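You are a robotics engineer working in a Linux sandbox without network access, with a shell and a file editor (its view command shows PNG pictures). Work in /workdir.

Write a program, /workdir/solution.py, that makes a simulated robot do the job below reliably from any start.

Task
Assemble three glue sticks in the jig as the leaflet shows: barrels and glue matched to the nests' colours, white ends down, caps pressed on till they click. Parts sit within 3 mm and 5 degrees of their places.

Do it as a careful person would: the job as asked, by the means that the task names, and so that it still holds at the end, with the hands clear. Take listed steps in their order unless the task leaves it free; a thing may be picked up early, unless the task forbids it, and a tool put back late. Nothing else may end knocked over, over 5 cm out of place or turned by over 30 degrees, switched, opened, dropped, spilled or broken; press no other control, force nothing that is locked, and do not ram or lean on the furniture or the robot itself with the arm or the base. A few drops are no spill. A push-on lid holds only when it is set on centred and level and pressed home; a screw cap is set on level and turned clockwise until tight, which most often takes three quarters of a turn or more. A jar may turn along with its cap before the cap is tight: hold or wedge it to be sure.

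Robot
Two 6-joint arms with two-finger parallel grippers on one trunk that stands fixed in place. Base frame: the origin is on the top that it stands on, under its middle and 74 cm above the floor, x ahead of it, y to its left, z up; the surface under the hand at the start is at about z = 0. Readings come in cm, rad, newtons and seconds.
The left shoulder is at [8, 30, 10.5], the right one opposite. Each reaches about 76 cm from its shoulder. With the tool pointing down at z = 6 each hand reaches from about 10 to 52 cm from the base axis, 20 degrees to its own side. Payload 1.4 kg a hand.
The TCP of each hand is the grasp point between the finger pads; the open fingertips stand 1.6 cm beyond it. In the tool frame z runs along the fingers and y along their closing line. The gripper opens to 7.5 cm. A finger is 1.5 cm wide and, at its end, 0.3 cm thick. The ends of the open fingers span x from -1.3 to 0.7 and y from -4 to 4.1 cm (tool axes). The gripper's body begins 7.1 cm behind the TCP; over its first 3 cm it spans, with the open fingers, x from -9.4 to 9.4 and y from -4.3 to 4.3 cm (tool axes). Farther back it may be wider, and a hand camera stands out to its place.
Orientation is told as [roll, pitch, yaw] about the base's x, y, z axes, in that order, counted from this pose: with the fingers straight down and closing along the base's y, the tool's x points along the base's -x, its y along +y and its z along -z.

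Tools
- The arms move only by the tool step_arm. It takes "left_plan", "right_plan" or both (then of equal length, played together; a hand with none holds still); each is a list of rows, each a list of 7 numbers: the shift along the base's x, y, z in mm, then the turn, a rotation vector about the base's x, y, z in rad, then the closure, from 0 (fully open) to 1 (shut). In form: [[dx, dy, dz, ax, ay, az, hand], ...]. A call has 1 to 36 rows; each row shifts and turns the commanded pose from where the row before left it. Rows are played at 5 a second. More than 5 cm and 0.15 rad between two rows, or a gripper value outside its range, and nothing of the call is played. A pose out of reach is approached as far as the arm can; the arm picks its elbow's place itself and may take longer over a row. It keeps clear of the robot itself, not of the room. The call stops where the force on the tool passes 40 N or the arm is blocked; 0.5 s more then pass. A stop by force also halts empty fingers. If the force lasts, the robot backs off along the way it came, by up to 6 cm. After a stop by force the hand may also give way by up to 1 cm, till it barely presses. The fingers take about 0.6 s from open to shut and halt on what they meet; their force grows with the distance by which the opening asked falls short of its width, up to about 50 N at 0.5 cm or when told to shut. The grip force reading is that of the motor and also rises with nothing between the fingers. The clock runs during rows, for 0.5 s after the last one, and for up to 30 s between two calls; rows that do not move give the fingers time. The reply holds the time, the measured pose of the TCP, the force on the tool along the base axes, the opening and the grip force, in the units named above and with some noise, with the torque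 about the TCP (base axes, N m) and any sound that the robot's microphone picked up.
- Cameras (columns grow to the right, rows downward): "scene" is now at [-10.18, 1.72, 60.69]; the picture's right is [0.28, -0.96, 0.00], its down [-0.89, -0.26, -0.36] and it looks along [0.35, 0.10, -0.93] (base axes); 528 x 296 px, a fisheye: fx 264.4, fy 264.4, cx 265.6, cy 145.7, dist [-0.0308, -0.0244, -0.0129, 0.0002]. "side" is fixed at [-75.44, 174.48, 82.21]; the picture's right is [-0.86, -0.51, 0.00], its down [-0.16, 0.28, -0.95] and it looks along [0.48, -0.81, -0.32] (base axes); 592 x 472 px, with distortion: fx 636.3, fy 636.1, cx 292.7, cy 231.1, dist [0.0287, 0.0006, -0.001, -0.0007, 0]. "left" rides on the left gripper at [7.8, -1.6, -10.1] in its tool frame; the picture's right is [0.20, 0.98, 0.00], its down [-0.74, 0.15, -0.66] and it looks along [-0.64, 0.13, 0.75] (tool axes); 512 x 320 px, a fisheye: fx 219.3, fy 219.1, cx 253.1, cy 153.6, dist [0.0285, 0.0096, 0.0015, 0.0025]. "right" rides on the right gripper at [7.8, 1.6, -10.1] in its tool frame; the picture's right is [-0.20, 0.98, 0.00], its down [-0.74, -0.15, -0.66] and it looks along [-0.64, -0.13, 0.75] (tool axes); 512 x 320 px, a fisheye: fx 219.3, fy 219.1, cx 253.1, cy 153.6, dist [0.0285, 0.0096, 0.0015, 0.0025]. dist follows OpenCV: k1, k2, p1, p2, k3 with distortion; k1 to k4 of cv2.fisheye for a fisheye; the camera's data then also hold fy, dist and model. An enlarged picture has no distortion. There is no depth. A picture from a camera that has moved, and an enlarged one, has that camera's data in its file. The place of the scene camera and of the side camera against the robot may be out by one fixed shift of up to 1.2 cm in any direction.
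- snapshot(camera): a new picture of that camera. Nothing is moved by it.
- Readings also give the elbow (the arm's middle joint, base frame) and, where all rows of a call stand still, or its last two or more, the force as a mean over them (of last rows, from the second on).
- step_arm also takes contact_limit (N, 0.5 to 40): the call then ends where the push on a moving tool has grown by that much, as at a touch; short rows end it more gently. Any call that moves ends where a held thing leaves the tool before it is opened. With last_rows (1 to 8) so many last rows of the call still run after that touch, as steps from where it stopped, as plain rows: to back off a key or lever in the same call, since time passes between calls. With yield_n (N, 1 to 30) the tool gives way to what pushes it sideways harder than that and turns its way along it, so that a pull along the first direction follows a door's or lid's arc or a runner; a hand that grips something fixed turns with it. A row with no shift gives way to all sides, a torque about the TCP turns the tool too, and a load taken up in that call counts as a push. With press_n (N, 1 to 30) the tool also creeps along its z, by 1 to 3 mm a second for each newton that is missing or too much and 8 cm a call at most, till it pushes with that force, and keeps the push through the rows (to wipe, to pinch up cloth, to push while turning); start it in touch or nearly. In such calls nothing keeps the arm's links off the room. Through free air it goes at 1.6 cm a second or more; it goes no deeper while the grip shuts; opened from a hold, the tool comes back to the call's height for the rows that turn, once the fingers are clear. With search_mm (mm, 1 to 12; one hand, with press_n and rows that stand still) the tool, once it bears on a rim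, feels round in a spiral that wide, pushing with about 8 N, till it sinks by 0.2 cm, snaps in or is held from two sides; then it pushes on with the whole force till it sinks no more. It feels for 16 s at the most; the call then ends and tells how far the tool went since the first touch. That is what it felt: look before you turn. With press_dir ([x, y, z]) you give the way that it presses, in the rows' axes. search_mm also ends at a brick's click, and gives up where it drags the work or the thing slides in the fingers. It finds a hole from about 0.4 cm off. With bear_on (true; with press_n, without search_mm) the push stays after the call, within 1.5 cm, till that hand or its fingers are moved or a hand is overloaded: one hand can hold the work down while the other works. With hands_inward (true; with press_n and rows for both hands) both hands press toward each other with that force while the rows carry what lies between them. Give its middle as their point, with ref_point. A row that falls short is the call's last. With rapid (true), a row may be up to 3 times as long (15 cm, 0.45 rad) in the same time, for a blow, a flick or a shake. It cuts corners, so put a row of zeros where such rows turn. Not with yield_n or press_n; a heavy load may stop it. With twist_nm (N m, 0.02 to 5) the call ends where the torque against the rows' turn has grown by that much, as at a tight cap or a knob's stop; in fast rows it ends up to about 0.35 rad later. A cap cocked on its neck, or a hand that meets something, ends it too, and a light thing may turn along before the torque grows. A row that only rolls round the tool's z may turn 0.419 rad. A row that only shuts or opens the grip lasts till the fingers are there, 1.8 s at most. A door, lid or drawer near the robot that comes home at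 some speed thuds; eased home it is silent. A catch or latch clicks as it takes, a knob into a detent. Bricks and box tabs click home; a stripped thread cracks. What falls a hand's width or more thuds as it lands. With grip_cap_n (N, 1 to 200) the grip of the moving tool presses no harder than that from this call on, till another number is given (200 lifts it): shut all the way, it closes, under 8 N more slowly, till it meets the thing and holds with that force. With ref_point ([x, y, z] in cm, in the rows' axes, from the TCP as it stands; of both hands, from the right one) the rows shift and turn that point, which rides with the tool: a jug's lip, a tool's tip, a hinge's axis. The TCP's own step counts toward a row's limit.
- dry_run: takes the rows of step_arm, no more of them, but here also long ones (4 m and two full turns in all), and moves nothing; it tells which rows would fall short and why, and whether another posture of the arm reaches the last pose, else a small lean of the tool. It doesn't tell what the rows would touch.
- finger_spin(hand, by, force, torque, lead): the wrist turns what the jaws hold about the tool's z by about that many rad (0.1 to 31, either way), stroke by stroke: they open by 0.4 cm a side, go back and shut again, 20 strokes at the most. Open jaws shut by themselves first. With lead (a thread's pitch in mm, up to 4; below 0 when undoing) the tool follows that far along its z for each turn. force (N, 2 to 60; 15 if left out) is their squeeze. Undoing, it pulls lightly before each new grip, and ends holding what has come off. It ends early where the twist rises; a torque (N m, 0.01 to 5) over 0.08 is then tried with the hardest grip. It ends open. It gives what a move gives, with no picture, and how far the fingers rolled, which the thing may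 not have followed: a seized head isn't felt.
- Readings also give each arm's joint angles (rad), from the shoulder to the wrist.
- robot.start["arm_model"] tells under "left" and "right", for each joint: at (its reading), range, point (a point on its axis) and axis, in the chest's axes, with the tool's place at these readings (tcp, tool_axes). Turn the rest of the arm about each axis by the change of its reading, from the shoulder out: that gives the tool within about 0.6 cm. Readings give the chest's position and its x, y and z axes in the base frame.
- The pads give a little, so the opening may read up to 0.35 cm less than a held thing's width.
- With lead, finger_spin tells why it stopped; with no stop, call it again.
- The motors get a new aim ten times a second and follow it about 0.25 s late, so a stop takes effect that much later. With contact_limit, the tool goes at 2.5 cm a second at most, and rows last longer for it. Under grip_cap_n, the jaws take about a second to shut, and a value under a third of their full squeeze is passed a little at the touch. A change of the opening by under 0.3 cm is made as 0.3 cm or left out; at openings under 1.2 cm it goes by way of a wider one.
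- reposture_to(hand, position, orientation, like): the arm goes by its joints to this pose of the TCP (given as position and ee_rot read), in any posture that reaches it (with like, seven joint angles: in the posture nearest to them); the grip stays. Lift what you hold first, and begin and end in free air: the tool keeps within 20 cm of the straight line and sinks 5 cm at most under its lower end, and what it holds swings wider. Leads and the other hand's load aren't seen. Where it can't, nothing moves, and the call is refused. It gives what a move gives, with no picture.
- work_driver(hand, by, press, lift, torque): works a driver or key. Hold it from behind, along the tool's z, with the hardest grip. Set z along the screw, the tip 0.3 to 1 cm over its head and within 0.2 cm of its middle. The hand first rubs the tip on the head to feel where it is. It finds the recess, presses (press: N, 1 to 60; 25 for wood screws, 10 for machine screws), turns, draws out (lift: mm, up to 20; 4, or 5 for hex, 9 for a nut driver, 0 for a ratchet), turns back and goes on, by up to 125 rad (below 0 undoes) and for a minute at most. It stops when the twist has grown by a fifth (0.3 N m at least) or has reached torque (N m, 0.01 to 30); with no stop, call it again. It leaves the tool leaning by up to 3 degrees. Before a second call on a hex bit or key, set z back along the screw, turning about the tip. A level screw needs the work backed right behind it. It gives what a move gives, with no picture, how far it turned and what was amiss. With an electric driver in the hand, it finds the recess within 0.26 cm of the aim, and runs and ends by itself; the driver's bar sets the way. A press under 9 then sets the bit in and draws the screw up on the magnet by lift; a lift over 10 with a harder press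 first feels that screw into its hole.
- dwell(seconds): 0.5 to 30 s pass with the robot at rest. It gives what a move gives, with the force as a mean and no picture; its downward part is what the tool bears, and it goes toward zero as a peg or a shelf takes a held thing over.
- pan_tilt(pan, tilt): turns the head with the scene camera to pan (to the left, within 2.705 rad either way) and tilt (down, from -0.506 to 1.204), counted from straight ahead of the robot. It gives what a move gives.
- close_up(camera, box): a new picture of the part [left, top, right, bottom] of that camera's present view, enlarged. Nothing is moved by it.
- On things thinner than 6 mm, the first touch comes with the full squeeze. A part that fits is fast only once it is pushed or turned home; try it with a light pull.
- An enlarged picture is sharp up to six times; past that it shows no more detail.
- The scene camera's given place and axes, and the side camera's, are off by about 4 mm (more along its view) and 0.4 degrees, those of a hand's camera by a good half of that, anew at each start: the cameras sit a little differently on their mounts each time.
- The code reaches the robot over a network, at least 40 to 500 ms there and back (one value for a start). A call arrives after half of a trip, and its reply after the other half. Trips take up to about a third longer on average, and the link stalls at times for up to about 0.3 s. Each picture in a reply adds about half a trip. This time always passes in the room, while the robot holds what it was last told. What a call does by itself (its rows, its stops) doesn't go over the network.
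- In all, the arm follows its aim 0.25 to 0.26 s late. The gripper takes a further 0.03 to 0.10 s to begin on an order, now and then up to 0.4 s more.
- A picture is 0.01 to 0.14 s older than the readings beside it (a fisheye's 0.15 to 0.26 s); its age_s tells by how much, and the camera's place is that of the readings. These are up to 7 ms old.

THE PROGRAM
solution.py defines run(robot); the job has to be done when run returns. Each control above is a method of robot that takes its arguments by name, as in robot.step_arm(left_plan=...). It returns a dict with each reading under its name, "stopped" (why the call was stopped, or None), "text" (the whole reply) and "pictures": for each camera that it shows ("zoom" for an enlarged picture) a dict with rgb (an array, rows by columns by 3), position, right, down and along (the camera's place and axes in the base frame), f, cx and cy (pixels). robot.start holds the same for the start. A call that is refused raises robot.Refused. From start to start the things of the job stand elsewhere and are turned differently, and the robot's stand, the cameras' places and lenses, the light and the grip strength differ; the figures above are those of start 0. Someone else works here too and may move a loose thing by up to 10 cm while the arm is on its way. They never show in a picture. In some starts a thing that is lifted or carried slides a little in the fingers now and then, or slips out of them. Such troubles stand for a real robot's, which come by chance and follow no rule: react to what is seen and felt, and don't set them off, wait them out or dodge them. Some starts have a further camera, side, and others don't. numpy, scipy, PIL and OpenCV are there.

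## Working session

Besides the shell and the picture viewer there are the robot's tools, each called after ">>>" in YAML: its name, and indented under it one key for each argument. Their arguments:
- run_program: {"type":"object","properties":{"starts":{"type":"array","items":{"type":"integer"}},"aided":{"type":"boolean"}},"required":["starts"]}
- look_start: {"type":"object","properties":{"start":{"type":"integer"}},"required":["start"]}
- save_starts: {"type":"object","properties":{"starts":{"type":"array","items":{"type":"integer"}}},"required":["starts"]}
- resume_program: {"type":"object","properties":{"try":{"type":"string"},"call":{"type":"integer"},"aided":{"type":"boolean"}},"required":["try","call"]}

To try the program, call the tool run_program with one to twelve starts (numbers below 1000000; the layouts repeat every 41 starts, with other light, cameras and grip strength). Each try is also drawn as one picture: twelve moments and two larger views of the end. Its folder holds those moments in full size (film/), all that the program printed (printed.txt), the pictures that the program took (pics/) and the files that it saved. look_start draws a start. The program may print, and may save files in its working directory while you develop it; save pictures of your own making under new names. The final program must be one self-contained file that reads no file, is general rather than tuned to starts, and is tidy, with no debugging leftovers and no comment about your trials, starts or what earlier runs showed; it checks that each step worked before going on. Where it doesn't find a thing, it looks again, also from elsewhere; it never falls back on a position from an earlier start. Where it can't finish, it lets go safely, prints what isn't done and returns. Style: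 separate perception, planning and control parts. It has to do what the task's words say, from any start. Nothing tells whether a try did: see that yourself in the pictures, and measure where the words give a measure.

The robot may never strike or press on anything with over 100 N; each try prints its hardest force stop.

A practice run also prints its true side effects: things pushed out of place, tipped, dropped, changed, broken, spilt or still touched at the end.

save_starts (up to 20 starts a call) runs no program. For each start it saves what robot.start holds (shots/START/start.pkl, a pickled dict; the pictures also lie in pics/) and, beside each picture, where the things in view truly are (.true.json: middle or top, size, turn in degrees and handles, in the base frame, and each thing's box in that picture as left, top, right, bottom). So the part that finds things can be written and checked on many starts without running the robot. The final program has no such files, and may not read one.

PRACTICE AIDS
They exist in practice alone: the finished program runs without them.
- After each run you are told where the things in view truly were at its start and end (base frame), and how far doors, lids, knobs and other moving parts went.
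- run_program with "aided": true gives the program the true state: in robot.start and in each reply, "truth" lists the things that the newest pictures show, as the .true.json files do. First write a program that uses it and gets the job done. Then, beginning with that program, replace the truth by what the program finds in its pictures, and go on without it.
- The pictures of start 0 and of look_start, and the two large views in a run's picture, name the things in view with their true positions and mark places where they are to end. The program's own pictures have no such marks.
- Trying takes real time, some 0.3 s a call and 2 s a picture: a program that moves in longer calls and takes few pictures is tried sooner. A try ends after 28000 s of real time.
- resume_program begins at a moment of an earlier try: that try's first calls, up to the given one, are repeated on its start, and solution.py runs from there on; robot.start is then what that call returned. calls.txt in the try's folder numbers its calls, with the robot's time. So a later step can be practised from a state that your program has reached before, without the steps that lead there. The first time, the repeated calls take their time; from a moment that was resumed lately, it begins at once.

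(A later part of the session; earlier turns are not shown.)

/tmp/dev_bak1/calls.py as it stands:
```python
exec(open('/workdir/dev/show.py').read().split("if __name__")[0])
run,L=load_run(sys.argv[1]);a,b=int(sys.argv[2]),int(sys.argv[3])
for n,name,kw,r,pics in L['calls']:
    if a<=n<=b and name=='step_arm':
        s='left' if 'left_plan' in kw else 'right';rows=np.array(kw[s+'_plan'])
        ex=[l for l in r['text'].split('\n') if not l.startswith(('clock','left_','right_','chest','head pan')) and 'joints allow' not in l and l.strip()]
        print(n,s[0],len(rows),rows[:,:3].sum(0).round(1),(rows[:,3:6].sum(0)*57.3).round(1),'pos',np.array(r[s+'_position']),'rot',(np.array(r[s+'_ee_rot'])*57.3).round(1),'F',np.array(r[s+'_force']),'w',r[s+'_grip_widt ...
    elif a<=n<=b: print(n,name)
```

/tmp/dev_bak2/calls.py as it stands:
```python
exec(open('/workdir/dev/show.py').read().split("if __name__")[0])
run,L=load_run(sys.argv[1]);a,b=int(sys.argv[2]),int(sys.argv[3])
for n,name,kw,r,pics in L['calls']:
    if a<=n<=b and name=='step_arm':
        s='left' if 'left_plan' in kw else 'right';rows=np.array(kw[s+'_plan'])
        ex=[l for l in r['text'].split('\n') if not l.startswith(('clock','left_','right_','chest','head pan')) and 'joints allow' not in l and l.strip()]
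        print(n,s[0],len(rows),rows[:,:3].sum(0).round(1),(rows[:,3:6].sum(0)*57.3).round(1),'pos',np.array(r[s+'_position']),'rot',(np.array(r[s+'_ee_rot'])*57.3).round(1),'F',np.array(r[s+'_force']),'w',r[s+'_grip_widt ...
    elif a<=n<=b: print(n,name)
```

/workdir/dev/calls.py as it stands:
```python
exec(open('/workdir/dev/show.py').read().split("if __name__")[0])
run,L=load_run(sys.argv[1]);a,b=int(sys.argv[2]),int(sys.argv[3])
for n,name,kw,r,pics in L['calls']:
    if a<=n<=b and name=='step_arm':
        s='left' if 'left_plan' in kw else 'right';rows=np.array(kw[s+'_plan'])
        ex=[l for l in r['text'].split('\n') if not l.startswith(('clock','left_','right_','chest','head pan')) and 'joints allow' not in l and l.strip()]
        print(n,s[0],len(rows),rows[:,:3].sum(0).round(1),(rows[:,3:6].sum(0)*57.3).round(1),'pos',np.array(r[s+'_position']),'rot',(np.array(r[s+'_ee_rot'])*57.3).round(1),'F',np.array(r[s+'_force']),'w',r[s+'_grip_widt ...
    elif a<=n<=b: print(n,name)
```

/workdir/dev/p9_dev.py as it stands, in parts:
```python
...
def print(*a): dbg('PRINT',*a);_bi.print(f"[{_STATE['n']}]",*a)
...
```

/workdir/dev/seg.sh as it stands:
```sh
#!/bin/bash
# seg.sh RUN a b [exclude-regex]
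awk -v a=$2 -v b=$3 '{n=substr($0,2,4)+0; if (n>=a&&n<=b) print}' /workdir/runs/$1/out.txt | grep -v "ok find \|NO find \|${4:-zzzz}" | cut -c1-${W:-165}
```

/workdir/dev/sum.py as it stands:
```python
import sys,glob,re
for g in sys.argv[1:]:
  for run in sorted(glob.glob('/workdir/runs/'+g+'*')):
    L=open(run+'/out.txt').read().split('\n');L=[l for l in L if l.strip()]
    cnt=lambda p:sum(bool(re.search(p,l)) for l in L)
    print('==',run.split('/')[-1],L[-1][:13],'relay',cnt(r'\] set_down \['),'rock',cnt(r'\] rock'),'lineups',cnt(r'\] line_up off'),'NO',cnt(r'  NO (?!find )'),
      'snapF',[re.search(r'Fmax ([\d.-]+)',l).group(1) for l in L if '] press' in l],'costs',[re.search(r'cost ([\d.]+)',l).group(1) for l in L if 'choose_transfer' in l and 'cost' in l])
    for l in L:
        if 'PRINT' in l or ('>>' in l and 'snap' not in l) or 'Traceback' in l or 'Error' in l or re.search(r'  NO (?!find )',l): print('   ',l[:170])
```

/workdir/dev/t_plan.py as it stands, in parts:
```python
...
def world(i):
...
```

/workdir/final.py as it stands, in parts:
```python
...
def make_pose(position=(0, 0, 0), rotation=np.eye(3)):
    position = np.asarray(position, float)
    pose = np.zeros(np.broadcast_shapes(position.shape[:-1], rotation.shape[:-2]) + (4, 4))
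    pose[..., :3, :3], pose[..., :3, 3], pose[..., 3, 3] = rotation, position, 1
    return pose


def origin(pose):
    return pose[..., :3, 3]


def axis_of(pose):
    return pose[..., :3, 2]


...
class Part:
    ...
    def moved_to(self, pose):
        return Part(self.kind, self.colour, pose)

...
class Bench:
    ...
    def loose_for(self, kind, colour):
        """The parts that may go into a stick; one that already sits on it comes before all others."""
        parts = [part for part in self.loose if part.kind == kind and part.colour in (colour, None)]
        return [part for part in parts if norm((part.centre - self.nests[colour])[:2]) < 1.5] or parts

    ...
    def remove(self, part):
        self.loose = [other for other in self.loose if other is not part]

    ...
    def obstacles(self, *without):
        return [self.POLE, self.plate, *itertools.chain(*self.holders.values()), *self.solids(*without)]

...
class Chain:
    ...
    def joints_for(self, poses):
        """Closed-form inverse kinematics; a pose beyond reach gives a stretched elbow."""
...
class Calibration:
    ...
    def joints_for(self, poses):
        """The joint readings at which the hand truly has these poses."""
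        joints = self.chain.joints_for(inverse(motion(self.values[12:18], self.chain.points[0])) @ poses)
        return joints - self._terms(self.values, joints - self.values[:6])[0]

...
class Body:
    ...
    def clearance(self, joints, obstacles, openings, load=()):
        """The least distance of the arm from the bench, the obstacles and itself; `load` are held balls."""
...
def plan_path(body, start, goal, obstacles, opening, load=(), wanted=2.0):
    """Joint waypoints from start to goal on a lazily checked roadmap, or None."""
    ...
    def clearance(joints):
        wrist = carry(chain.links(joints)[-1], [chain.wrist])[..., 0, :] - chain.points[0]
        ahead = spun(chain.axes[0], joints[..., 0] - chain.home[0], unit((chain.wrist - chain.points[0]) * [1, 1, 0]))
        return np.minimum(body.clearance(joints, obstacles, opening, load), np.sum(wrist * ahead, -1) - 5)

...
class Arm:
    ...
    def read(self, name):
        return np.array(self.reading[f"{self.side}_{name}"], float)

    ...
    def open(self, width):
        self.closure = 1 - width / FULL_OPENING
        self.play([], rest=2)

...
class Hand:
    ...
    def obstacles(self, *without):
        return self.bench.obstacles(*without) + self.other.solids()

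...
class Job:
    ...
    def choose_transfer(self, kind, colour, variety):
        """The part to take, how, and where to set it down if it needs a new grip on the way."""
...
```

```bash
cd /workdir; cat dev/t_fall.py; cat dev/devlib.py; cat > /tmp/p2.py <<'EOF'
exec(open('/workdir/dev/t_plan.py').read().split("if __name__")[0])
np.set_printoptions(precision=2)
job,bench,yj=world(12)
p=bench.loose_for('barrel','blue')[0];bench.remove(p);q=p.moved_to(make_pose([15.8,8.1,0]));bench.loose.append(q)
part,tr,st=job.choose_transfer('barrel','blue',0)
h=job.hands[tr.side];goal=h.arm.calibration.joints_for(tr.above)
print(tr.side,tr.cost,goal,origin(tr.above),axis_of(tr.above))
b=h.arm.body
print('gap without part',b.clearance(goal[None],h.obstacles(q),5.0),'with',b.clearance(goal[None],h.obstacles(),5.0))
for w in (2.5,1.2,0.5): print(w,plan_path(b,h.arm.joints,goal,h.obstacles(),5.0,(),w))
EOF
python3 /tmp/p2.py
```

```text
exec(open('/workdir/dev/t_plan.py').read().split("if __name__")[0])
kind=sys.argv[1];rng=np.random.default_rng(int(sys.argv[2]))
for trial in range(int(sys.argv[3])):
    i=rng.integers(41);job,bench,yj=world(i);t0=time.time()
    for k in KINDS[:KINDS.index(kind)]:
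        for col in HUES:
            for p in bench.loose_for(k,col)[:1]: bench.remove(p)
            bench.place(k,col)
    c=[p for p in bench.loose if p.kind==kind]
    if not c: continue
    p=c[rng.integers(len(c))];bench.remove(p);sh=p.shape;col=p.colour or 'purple'
    others=[o for o in bench.loose if o.kind==kind]
    while 1:
        ax=heading(np.array(rng.uniform(0,6.28)))
        if kind=='core': ax=unit(ax+0.1*UP);q=p.moved_to(axial_pose(origin(p.pose)*[1,1,0]+rng.uniform(0,2)*ax+1.55*UP,ax))
        elif kind=='cap':
            ctr=p.centre*[1,1,0]+np.r_[rng.uniform(-1.5,1.5,2),0]
            q=p.moved_to(axial_pose(ctr+2.2*UP-1.45*ax,ax) if trial%2 else axial_pose(ctr+3.3*UP,-UP))
        else: q=p.moved_to(axial_pose(np.r_[rng.uniform(14,40),yj+rng.uniform(-10,40),1.65]-5.2*ax,ax))
        pts=carry(q.pose,np.outer(np.linspace(0,sh.length,8),UP))
        if min(s.distance(pts).min() for s in bench.solids()+[bench.plate])>sh.radius: break
    if kind=='cap':
        for o in others: bench.remove(o);bench.holders[str(id(o))]=[o.solid]
    bench.loose.append(q);_,o=show(job,kind,col)
    print(i,kind,q.centre,axis_of(q.pose),o,round(time.time()-t0),flush=True)
import pickle,json,glob,time,sys,os
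def load_parts(*names):
    return ''.join(open(f'/workdir/dev/{f}.py').read() for f in names)
def overlay(view,items,blinds=(),size=None,text=''):
    im=np.ascontiguousarray(np.clip(view.image,0,255).astype(np.uint8)[:,:,::-1])
    for model,pose,col in items:
        e=model.edges(pose,view.eye);vis=e.facing&view.shows(e.points,blinds)
        for p in view.project(e.points)[vis]: cv2.circle(im,(int(p[0]*16),int(p[1]*16)),16,col,-1,cv2.LINE_AA,4)
    if size:
        s=size/max(im.shape[:2]);im=cv2.resize(im,None,fx=s,fy=s,interpolation=cv2.INTER_AREA)
        out=np.zeros((size,size,3),np.uint8);out[:im.shape[0],:im.shape[1]]=im[:size,:size];im=out
    for k,t in enumerate(text.split('\n')): cv2.putText(im,t,(3,13+14*k),0,0.45,(0,0,255),1,cv2.LINE_AA)
    return im
def sheet(ims,n,path='/workdir/view/m.png'):
    ims=list(ims)
    while len(ims)%n: ims.append(ims[0]*0)
    cv2.imwrite(path,np.vstack([np.hstack(ims[i:i+n]) for i in range(0,len(ims),n)]))
def truth(i):
    T={}
    for f in glob.glob(f'/workdir/shots/{i%41}/pics/*.true.json'):
        for t in json.load(open(f))['things']: T[(t['name'],tuple(t['centre']))]=t
    return list(T.values())
left 0.10845265100370494 [ 0.8  -0.6   2.49  0.65  0.9  -0.73] [15.85  8.41 10.2 ] [-0.13 -0.75 -0.64]
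gap without part [3.65] with [0.63]
2.5 None
1.2 None
0.5 [[ 0.8  -0.6   2.33  0.8   0.9  -0.73]
 [ 0.8  -0.6   2.49  0.65  0.9  -0.73]]
```

```bash
cd /workdir; grep -n "press \|blocked" runs/016_start31/out.txt | cut -c1-260; python3 dev/sum.py 013 014 015 016 | grep == | cut -c1-130
```

```text
202:[ 320   547] press True foot [27.89  3.4   9.98] Fmax 20.0 F [-2.9 -3.3 -1.3]
228:[ 366   618] press True foot [28.12 10.66 10.03] Fmax 18.3 F [ 0.2 -0.6 -1. ]
250:[ 413   688]    >> step_arm stops so far: 1 | stopped in row 2 (right hand): the arm was blocked; the commanded pose is now the measured one
251:[ 413   688] press False foot [28.5  19.04 10.38] Fmax 20.0 F [0.7 2.5 1.1]
258:[ 420   699]    >> step_arm heard: snap | stops so far: 2 | stopped in row 2 (right hand): the arm was blocked; the commanded pose is now the measured one
259:[ 420   699] press True foot [28.31 18.64  9.99] Fmax 23.9 F [-0.5 -0.9  1.4]Traceback (most recent call last):
  File "/workdir/dev/sum.py", line 7, in <module>
    'snapF',[re.search(r'Fmax ([\d.-]+)',l).group(1) for l in L if '] press' in l],'costs',[re.search(r'cost ([\d.]+)',l).group(1) for l in L if 'choose_transfer' in l and 'cost' in l])
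             ^^^^^^^^^^^^^^^^^^^^^^^^^^^^^^^^^^^^
AttributeError: 'NoneType' object has no attribute 'group'
```

```bash
cd /workdir; python3 dev/calls.py 016_start31 405 421 | cut -c1-175; python3 dev/sum.py 015 016 | grep == | cut -c1-110; python3 - <<'EOF'
import pickle,numpy as np
L=pickle.load(open('/workdir/runs/016_start31/log.pkl','rb'))
for n,name,kw,r,p in L['calls']:
    if 405<=n<=421 and name=='step_arm': print(n,r['clock'],np.array(r['right_joint angles']),r['right_torque'])
EOF
```

```text
405 r 1 [ 0.5 -0.7 -3.3] [-0.1  0.1 -0. ] pos [29.31 16.33 12.24] rot [  2.1 -31.5  61.5] F [0.8 2.1 2.3] w 3.45 
406 r 1 [-0.4  1.9  3. ] [ 0.3 -0.4 -0. ] pos [29.19 16.35 12.24] rot [  2.1 -31.4  61.5] F [-0.5 -1.7 -1.3] w 3.45 
407 r 3 [-12.1 -20.1 -36.5] [-7.6  3.8  0.2] pos [29.06 16.26 12.03] rot [  1.7 -30.7  62. ] F [-1.8 -4.9  3. ] w 3.45 
408 r 2 [ -4.9  -9.5 -14.4] [-3.2  1.6  0. ] pos [29.09 16.22 12.01] rot [  1.8 -30.7  61.8] F [ 2.8  3.6 11.4] w 3.45 
409 r 2 [ -5.1 -10.  -13.5] [-3.2  1.6  0. ] pos [29.   16.18 11.91] rot [  1.6 -30.6  62. ] F [ 1.2  0.4 12.5] w 3.45 
410 r 2 [ -5.3 -10.4 -12.6] [-3.2  1.6  0. ] pos [29.04 16.04 11.81] rot [  1.6 -30.2  61.9] F [ 0.6  0.8 16.1] w 3.45 
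411 r 2 [ -5.5 -10.7 -11.7] [-3.2  1.6  0. ] pos [28.94 16.03 11.74] rot [  1.3 -29.9  62. ] F [ 0.5  0.7 18.3] w 3.45 
412 r 2 [ -5.6 -10.9 -10.8] [-3.2  1.6  0. ] pos [29.04 15.84 11.51] rot [  1.3 -29.4  62. ] F [ 0.6  1.1 20. ] w 3.45 
413 r 2 [ -5.7 -11.2  -9.9] [-3.2  1.6  0. ] pos [29.52 16.94 12.43] rot [  2.  -33.1  61.2] F [0.7 2.5 1.1] w 3.47 stops so far: 1 stopped in row 2 (right hand): the arm was 
414 r 4 [-10.9 -21.4 -38.5] [-7.8  3.9  0.1] pos [29.28 16.38 12.07] rot [  1.5 -31.2  61.9] F [1.  1.2 9.6] w 3.45 stops so far: 1
415 r 2 [ -5.1 -10.  -15. ] [-3.3  1.7  0. ] pos [29.19 16.4  11.89] rot [  1.1 -31.   62.2] F [-1.8 -3.2 10.4] w 3.45 stops so far: 1
416 r 2 [ -5.4 -10.5 -14.1] [-3.3  1.7  0. ] pos [29.37 16.29 11.82] rot [  1.2 -30.9  62. ] F [-1.7 -4.  13.2] w 3.45 stops so far: 1
417 r 2 [ -5.6 -10.9 -13.1] [-3.3  1.7  0. ] pos [29.28 16.28 11.74] rot [  1.  -30.6  62.2] F [-0.7 -1.8 16.7] w 3.45 stops so far: 1
418 r 2 [ -5.8 -11.2 -12.1] [-3.3  1.7  0. ] pos [29.22 16.01 11.44] rot [  1.  -30.   62.2] F [ 0.3  1.1 22.8] w 3.45 stops so far: 1
419 r 2 [ -5.9 -11.5 -11.2] [-3.3  1.7  0. ] pos [29.2  15.96 11.08] rot [  0.7 -29.3  62.2] F [-0.1  0.4 23.9] w 3.45 stops so far: 1
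420 r 2 [ -6.  -11.8 -10.2] [-3.3  1.7  0. ] pos [29.34 16.58 12.08] rot [  1.9 -31.7  61.5] F [-0.5 -0.9  1.4] w 3.45 heard: snap stops so far: 2 stopped in row 2 (right hand
421 r 2 [0. 0. 0.] [0. 0. 0.] pos [29.25 16.27 11.43] rot [  1.5 -30.2  61.6] F [-0.7 -0.7 -0.6] w 5.36 stops so far: 2
== 015_start24 [ 492   734]  relay 4 rock 2 lineups 9 NO 3 snapF ['14.1', '22.6', '23.1'] costs ['1.4', '1.7',
== 015_start34 [ 524   680]  relay 1 rock 0 lineups 9 NO 5 snapF ['13.7', '27.9', '24.5'] costs ['3.2', '2.9',
== 015_start5 [ 525   859]  relay 3 rock 3 lineups 10 NO 3 snapF ['14.8', '20.7', '20.0'] costs ['1.7', '1.2',
== 015_start9 [ 585   989]  relay 2 rock 1 lineups 9 NO 7 snapF ['22.3', '18.0', '25.6'] costs ['1.5', '1.2', 
== 016_start12 [ 321   568]  relay 1 rock 0 lineups 6 NO 6 snapF ['14.1', '24.1'] costs ['1.5', '0.1', '0.8', 
== 016_start20 [ 423   493]  relay 0 rock 1 lineups 9 NO 0 snapF ['17.6', '13.0', '25.1'] costs ['3.5', '3.2',
== 016_start29 [ 488   781]  relay 3 rock 0 lineups 9 NO 1 snapF ['15.3', '11.4', '18.6'] costs ['1.4', '1.1',
== 016_start31 [ 429   716]  relay 1 rock 1 lineups 9 NO 0 snapF ['20.0', '18.3', '20.0', '23.9'] costs ['2.8'
== 016_start39 [ 437   585]  relay 1 rock 0 lineups 9 NO 6 snapF ['23.7', '13.9', '18.0'] costs ['3.4', '3.0',
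== 016_start8 [ 564   761]  relay 3 rock 2 lineups 11 NO 9 snapF ['16.9', '16.6', '16.7'] costs ['3.0', '2.4',
405 676.7 [1.094 0.653 0.    1.018 0.92  1.545 0.019] [-0.04, 0.0, -0.04]
406 677.9 [1.098 0.654 0.    1.014 0.925 1.546 0.019] [-0.01, 0.0, 0.0]
407 679.4 [1.1   0.661 0.    1.005 0.937 1.55  0.016] [0.13, -0.03, 0.0]
408 680.9 [1.1   0.66  0.    1.009 0.935 1.55  0.017] [-0.04, -0.01, -0.03]
409 682.3 [1.101 0.66  0.    1.014 0.934 1.553 0.017] [0.04, -0.03, 0.01]
410 683.7 [1.1   0.66  0.    1.014 0.939 1.553 0.017] [0.02, -0.06, 0.02]
411 685.0 [1.103 0.663 0.    1.011 0.946 1.559 0.019] [0.15, -0.1, 0.02]
412 686.4 [1.1   0.667 0.    1.012 0.949 1.555 0.014] [0.08, -0.07, -0.06]
413 688.2 [1.098 0.654 0.    1.018 0.892 1.552 0.024] [0.07, 0.03, 0.02]
414 690.0 [1.1   0.661 0.    1.009 0.927 1.553 0.016] [0.06, -0.03, -0.02]
415 691.5 [1.103 0.663 0.    1.011 0.927 1.56  0.014] [0.22, -0.1, 0.04]
416 693.0 [1.098 0.665 0.    1.011 0.927 1.559 0.012] [0.19, -0.17, -0.05]
417 694.4 [1.1   0.668 0.    1.007 0.932 1.56  0.012] [0.12, -0.08, -0.01]
418 695.7 [1.1   0.667 0.    1.018 0.935 1.56  0.012] [0.08, -0.06, -0.05]
419 697.1 [1.101 0.675 0.    1.012 0.942 1.566 0.012] [0.22, -0.11, 0.04]
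420 699.0 [1.098 0.661 0.    1.011 0.915 1.552 0.021] [0.1, 0.05, -0.03]
421 700.6 [1.098 0.672 0.    1.011 0.93  1.557 0.021] [0.07, 0.03, 0.03]
```

```bash
cd /workdir; W=230 dev/seg.sh 016_start8 100 240 "settle\|survey\|ok find_mouth\|calibrate" | cut -c1-215; python3 - <<'EOF'
import pickle,numpy as np
L=pickle.load(open('/workdir/runs/016_start8/log.pkl','rb'))
for n,name,kw,r,p in L['calls']:
    if (194<=n<=202 or 231<=n<=233) and name=='step_arm': s='left' if 'left_plan' in kw else 'right';print(n,s,np.array(r[s+'_joint angles']),r[s+'_position'],r[s+'_elbow'])
print(L['start']['arm_model']['left']['range'])
EOF
```

```text
[ 101   161]   ok sight barrel yellow like 0.76 sup 0.66 n 151 d [-0.51  0.57 -0.05] 1.0deg centre [28.36 23.05  2.38] tilt 91.2 true [28.9, 22.5, 2.6] 91
[ 103   163]   ok sight barrel yellow like 0.77 sup 0.67 n 153 d [-0.01  0.13  0.02] 0.2deg centre [28.35 23.2   2.39] tilt 91.2 true [28.9, 22.5, 2.6] 91
[ 108   170]   ok measure_grip barrel yellow like 0.89 sup 0.70 n 82 d [-0.1   0.15 -0.02] 1.1deg centre [28.58 23.3   7.41] tilt 80.9 true [29.1, 22.8, 7.6] 81
[ 108   170] take left yellow barrel cost 3.6 w 3.15 gamma 69 in_tool [4.03 0.15 2.09]
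[ 110   175]   ok measure_grip barrel yellow like 0.80 sup 0.75 n 96 d [ 0.01  0.05 -0.02] 0.2deg centre [27.86  7.61 12.64] tilt 0.5 true [28.1, 7.2, 12.6] 0
[ 111   175]   ok measure_grip barrel yellow like 0.79 sup 0.72 n 109 d [-0.01  0.01 -0.  ] 0.1deg centre [27.87  7.61 12.64] tilt 0.6 true [28.1, 7.2, 12.6] 0
[ 111   175]   NO find_mouth jig  like 0.13 sup 0.35 n 56 d [-0.06 -0.03 -0.  ] 0.1deg
[ 118   181]   ok measure_grip barrel yellow like 0.79 sup 0.62 n 89 d [-0.03 -0.03 -0.02] 0.3deg centre [27.94  7.49 10.77] tilt 0.1 true [28.2, 7.0, 10.9] 0
[ 118   181]   NO find_mouth jig  like 0.02 sup 0.35 n 68 d [ 0.04  0.13 -0.12] 0.3deg
[ 119   181]   ok measure_grip barrel yellow like 0.79 sup 0.61 n 86 d [ 0.01 -0.01  0.  ] 0.1deg centre [27.95  7.48 10.78] tilt 0.2 true [28.2, 7.0, 10.9] 0
[ 119   181]   NO find_mouth jig  like 0.02 sup 0.38 n 69 d [ 0.11 -0.16 -0.2 ] 0.2deg
[ 120   181]   ok measure_grip barrel yellow like 0.79 sup 0.63 n 89 d [ 0.01 -0.    0.  ] 0.1deg centre [27.95  7.48 10.78] tilt 0.2 true [28.2, 7.0, 10.9] 0
[ 120   181]   NO find_mouth jig  like 0.02 sup 0.38 n 73 d [-0.22  0.18 -0.11] 0.1deg
[ 120   181] line_up raised the place for the yellow barrel is not seen
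[ 120   181] PRINT Setback: the place for the yellow barrel is not seen
[ 123   190]   ok measure_grip barrel yellow like 0.89 sup 0.72 n 105 d [0.06 0.07 0.01] 0.2deg centre [28.63 23.27  7.81] tilt 80.5 true [29.1, 22.6, 8.0] 80
[ 132   199] lower barrel set down short 1.25 off [-0.11 -0.02  1.25] F [-1.6  0.6 -1.8]
[ 134   201] set_down [23.15 23.19  2.5 ] [ 1.    0.   -0.02]
[ 135   202] check_seat barrel yellow
[ 137   207] choose_transfer yellow barrel [28.35 23.2   2.39] left cost 2.3 stage None
[ 140   213]   ok sight barrel yellow like 0.75 sup 0.61 n 123 d [-0.   -0.04 -0.05] 0.2deg centre [28.34 23.18  2.34] tilt 91.3 true [28.9, 22.5, 2.6] 91
[ 142   214]   ok sight barrel yellow like 0.77 sup 0.63 n 126 d [-0.04 -0.09  0.01] 0.2deg centre [28.3  23.08  2.36] tilt 91.1 true [28.9, 22.5, 2.6] 91
[ 147   222]   ok measure_grip barrel yellow like 0.93 sup 0.73 n 103 d [-0.01  0.13 -0.21] 0.9deg centre [28.48 23.25  6.92] tilt 80.7 true [29.0, 22.7, 7.1] 80
[ 147   222] take left yellow barrel cost 2.3 w 3.15 gamma 69 in_tool [4.65 0.13 2.53]
[ 149   227]   ok measure_grip barrel yellow like 0.85 sup 0.75 n 112 d [ 0.2  -0.05 -0.12] 2.3deg centre [27.93  7.59 12.63] tilt 1.9 true [28.1, 7.2, 12.7] 2
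[ 150   227]   ok measure_grip barrel yellow like 0.87 sup 0.76 n 122 d [ 0.01  0.   -0.01] 0.0deg centre [27.94  7.59 12.62] tilt 2.0 true [28.1, 7.2, 12.7] 2
[ 150   227]   NO find_mouth jig  like 0.14 sup 0.38 n 58 d [ 0.16  0.03 -0.06] 0.1deg
[ 156   233]   ok measure_grip barrel yellow like 0.86 sup 0.76 n 120 d [ 0.06 -0.02  0.03] 0.3deg centre [27.93  7.5  10.77] tilt 0.8 true [28.1, 7.0, 10.8] 1
[ 156   233]   NO find_mouth jig  like 0.17 sup 0.38 n 76 d [-0.03  0.02 -0.08] 0.1deg
[ 157   233]   ok measure_grip barrel yellow like 0.86 sup 0.71 n 112 d [-0.  0. -0.] 0.0deg centre [27.93  7.5  10.77] tilt 0.8 true [28.1, 7.0, 10.8] 1
[ 157   233]   NO find_mouth jig  like 0.12 sup 0.42 n 85 d [-0.28  0.03 -0.1 ] 0.2deg
[ 158   233]   ok measure_grip barrel yellow like 0.87 sup 0.78 n 122 d [-0.01  0.   -0.  ] 0.0deg centre [27.92  7.5  10.77] tilt 0.8 true [28.1, 7.0, 10.8] 1
[ 158   233]   NO find_mouth jig  like 0.15 sup 0.36 n 74 d [-0.1   0.07 -0.07] 0.1deg
[ 158   233] line_up raised the place for the yellow barrel is not seen
[ 158   233] PRINT Setback: the place for the yellow barrel is not seen
[ 159   238] set_down raised the yellow barrel cannot be brought there with this grip
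[ 159   238] set_down raised the yellow barrel cannot be brought there with this grip
[ 159   238] set_down raised the yellow barrel cannot be brought there with this grip
[ 160   242]    >> step_arm stopped in row 17 (left hand): the held thing left the tool; the commanded pose is now the measured one
[ 160   242] set_down raised the left arm was stopped on its way: stopped in row 17 (left hand): the held thing left the tool; the commanded pose is now the measured one
[ 160   242] set_down raised the yellow barrel cannot be brought there with this grip
[ 160   242] set_down raised the yellow barrel cannot be brought there with this grip
[ 160   242] set_down raised the yellow barrel cannot be brought there with this grip
[ 161   248] set_down raised the yellow barrel has slipped out of the fingers
[ 164   254]   NO seen_in_seat barrel yellow like 0.00 sup 0.04 n 8 d [-0.04  0.02 -0.19] 0.1deg centre [27.92  7.52  6.21] tilt 0.1 true [13.6, 7.4, 1.7] 90
[ 164   254] check_seat barrel yellow
[ 166   254] choose_transfer yellow barrel [13.53  7.33  1.84] left cost 2.0 stage (array([21.2 , -8.03,  1.65]), array([-1.,  0.,  0.]))
[ 169   271]   ok sight barrel yellow like 0.94 sup 0.75 n 208 d [-0.41  0.15 -0.29] 0.7deg centre [13.15  7.47  1.49] tilt 90.9 true [13.6, 7.4, 1.7] 90
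[ 171   272]   ok sight barrel yellow like 0.94 sup 0.83 n 229 d [ 0.11 -0.04  0.02] 1.0deg centre [13.23  7.43  1.6 ] tilt 90.0 true [13.6, 7.4, 1.7] 90
[ 176   280]   ok measure_grip barrel yellow like 0.92 sup 0.70 n 101 d [0.11 0.16 0.06] 0.4deg centre [13.34  7.63  6.32] tilt 89.6 true [13.8, 7.6, 6.4] 89
[ 176   280] take left yellow barrel cost 2.0 w 3.22 gamma 85 in_tool [-4.96  0.11  1.07]
[ 178   285]   ok measure_grip barrel yellow like 0.81 sup 0.82 n 103 d [ 0.02 -0.02 -0.33] 0.9deg centre [16.11 -7.95  6.69] tilt 99.1 true [16.5, -8.0, 6.7] 99
[ 185   292] lower barrel set down short 1.17 off [-0.07  0.01  1.17] F [-0.9  1.  -0.4]
[ 187   294] set_down [21.2  -8.03  1.65] [-1.  0.  0.]
[ 189   300] choose_transfer yellow barrel [16.   -8.03  1.65] left cost 2.8 stage None
[ 192   308]   ok sight barrel yellow like 0.93 sup 0.84 n 169 d [-0.43  0.56 -0.16] 1.0deg centre [15.57 -7.41  1.56] tilt 89.3 true [16.3, -7.3, 1.6] 90
[ 195   310]   ok sight barrel yellow like 0.93 sup 0.83 n 166 d [-0.03 -0.05 -0.02] 0.4deg centre [15.54 -7.47  1.58] tilt 88.9 true [16.3, -7.3, 1.6] 90
[ 197   314]    >> step_arm left hand out of reach, approached as far as the arm can: row 1 (row 1: the arm would meet the robot's body; short by 1.2 cm and 0.0 rad)
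[ 198   315]    >> step_arm left hand out of reach, approached as far as the arm can: row 1 (row 1: the arm would meet the robot's body; short by 1.1 cm and 0.0 rad)
[ 199   316]    >> step_arm left hand out of reach, approached as far as the arm can: row 1 (row 1: the arm would meet the robot's body; short by 1.2 cm and 0.0 rad)
[ 200   316]    >> step_arm left hand out of reach, approached as far as the arm can: row 1 (row 1: the arm would meet the robot's body; short by 1.2 cm and 0.0 rad)
[ 203   320]   ok measure_grip barrel yellow like 0.93 sup 0.79 n 138 d [ 0.19 -0.14 -0.94] 0.6deg centre [15.81 -7.75  5.3 ] tilt 89.1 true [16.3, -7.7, 5.3] 90
[ 203   320] take left yellow barrel cost 2.8 w 3.2 gamma 70 in_tool [4.56 0.15 3.28]
[ 205   329]   ok measure_grip barrel yellow like 0.75 sup 0.75 n 112 d [ 0.05 -0.11  0.15] 0.3deg centre [27.98  7.59 13.13] tilt 0.8 true [28.2, 7.2, 13.1] 1
[ 206   329]   ok measure_grip barrel yellow like 0.75 sup 0.71 n 118 d [0.06 0.03 0.01] 0.1deg centre [28.03  7.61 13.14] tilt 0.9 true [28.2, 7.2, 13.1] 1
[ 210   333]   ok measure_grip barrel yellow like 0.74 sup 0.65 n 108 d [-0.05  0.01 -0.03] 0.2deg centre [27.73  7.9  10.75] tilt 0.6 true [27.9, 7.3, 10.8] 0
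[ 214   336]   ok measure_grip barrel yellow like 0.71 sup 0.58 n 100 d [0.02 0.07 0.03] 0.1deg centre [27.76  8.18  9.53] tilt 0.5 true [28.0, 7.6, 9.6] 0
[ 223   344]   ok measure_grip barrel yellow like 0.72 sup 0.58 n 101 d [-0.02 -0.04 -0.04] 0.1deg centre [27.68  8.01  9.63] tilt 0.4 true [27.9, 7.5, 9.7] 0
[ 223   344] line_up off [-0.05 -0.    0.51] tilt 0.4 shift [-0.21  0.55 -0.08] in_tool [4.43 0.1  3.3 ]
[ 226   350] lower barrel insert short 15.22 off [-0.24  0.6  15.22] F [ 0.2  1.  -1.5]
[ 231   360] rock foot [26.77  9.78 34.64]
[ 232   361]    >> step_arm left hand out of reach, approached as far as the arm can: row 5 (row 5: joint 4 at its end (1 is at the shoulder); short by 1.1 cm and 0.0 rad)
[ 233   362]    >> step_arm left hand out of reach, approached as far as the arm can: row 1 (row 1: joint 4 at its end (1 is at the shoulder); short by 0.6 cm and 0.0 rad)
[ 234   363] lower barrel insert short 36.40 off [-0.56  1.81 36.4 ] F [-2.  -1.8  2.3]
[ 237   368]   ok measure_grip barrel yellow like 0.76 sup 0.69 n 121 d [0.09 0.03 0.02] 0.4deg centre [27.72  8.03 12.85] tilt 0.5 true [27.8, 7.5, 12.9] 0
[ 238   368]   ok measure_grip barrel yellow like 0.76 sup 0.69 n 120 d [-0.01  0.   -0.  ] 0.1deg centre [27.72  8.03 12.85] tilt 0.4 true [27.8, 7.5, 12.9] 0
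194 left [ 1.611  0.407  0.     1.625  1.026  1.881 -1.477] [13.69, -8.83, 7.43] [5.49, 17.61, 34.81]
196 left [ 1.614  0.456  0.     1.71   0.901  1.881 -1.475] [13.58, -8.86, 3.58] [5.39, 16.42, 34.19]
197 left [ 1.613  0.454  0.     1.71   0.901  1.881 -1.475] [13.61, -8.85, 3.61] [5.39, 16.42, 34.19]
198 left [ 1.613  0.456  0.     1.71   0.901  1.881 -1.475] [13.6, -8.84, 3.61] [5.39, 16.42, 34.19]
199 left [ 1.613  0.456  0.     1.71   0.901  1.881 -1.475] [13.6, -8.84, 3.6] [5.39, 16.42, 34.19]
200 left [ 1.614  0.456  0.     1.71   0.901  1.881 -1.475] [13.6, -8.84, 3.6] [5.39, 16.42, 34.19]
201 left [ 1.613  0.456  0.     1.719  0.894  1.881 -1.473] [13.63, -8.75, 3.4] [5.39, 16.42, 34.19]
202 left [ 1.611  0.421  0.     1.616  1.03   1.881 -1.478] [13.71, -8.91, 7.07] [5.5, 17.21, 34.6]
231 left [ 1.333 -0.192  0.     1.126  1.361  2.559  0.724] [23.83, 8.43, 40.73] [5.31, 32.89, 36.4]
232 left [ 1.326 -0.054  0.     0.794  1.527  2.552  0.7  ] [23.94, 8.64, 44.24] [6.1, 29.4, 36.91]
233 left [ 1.323 -0.037  0.     0.754  1.541  2.55   0.695] [24.05, 8.62, 44.59] [6.31, 29.0, 36.9]
[[-2.58309, 3.01942], [-1.53589, 2.05949], [0.0, 0.0], [0.03491, 3.05433], [-1.53589, 1.53589], [0.03491, 3.10669], [-2.05949, 2.05949]]
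```

```bash
cd /workdir; python3 dev/multi.py 400 3 016_start8:118,156,223:find_mouth 016_start12:71,90:find_mouth 016_start12:112
```

```text
(no output)
```

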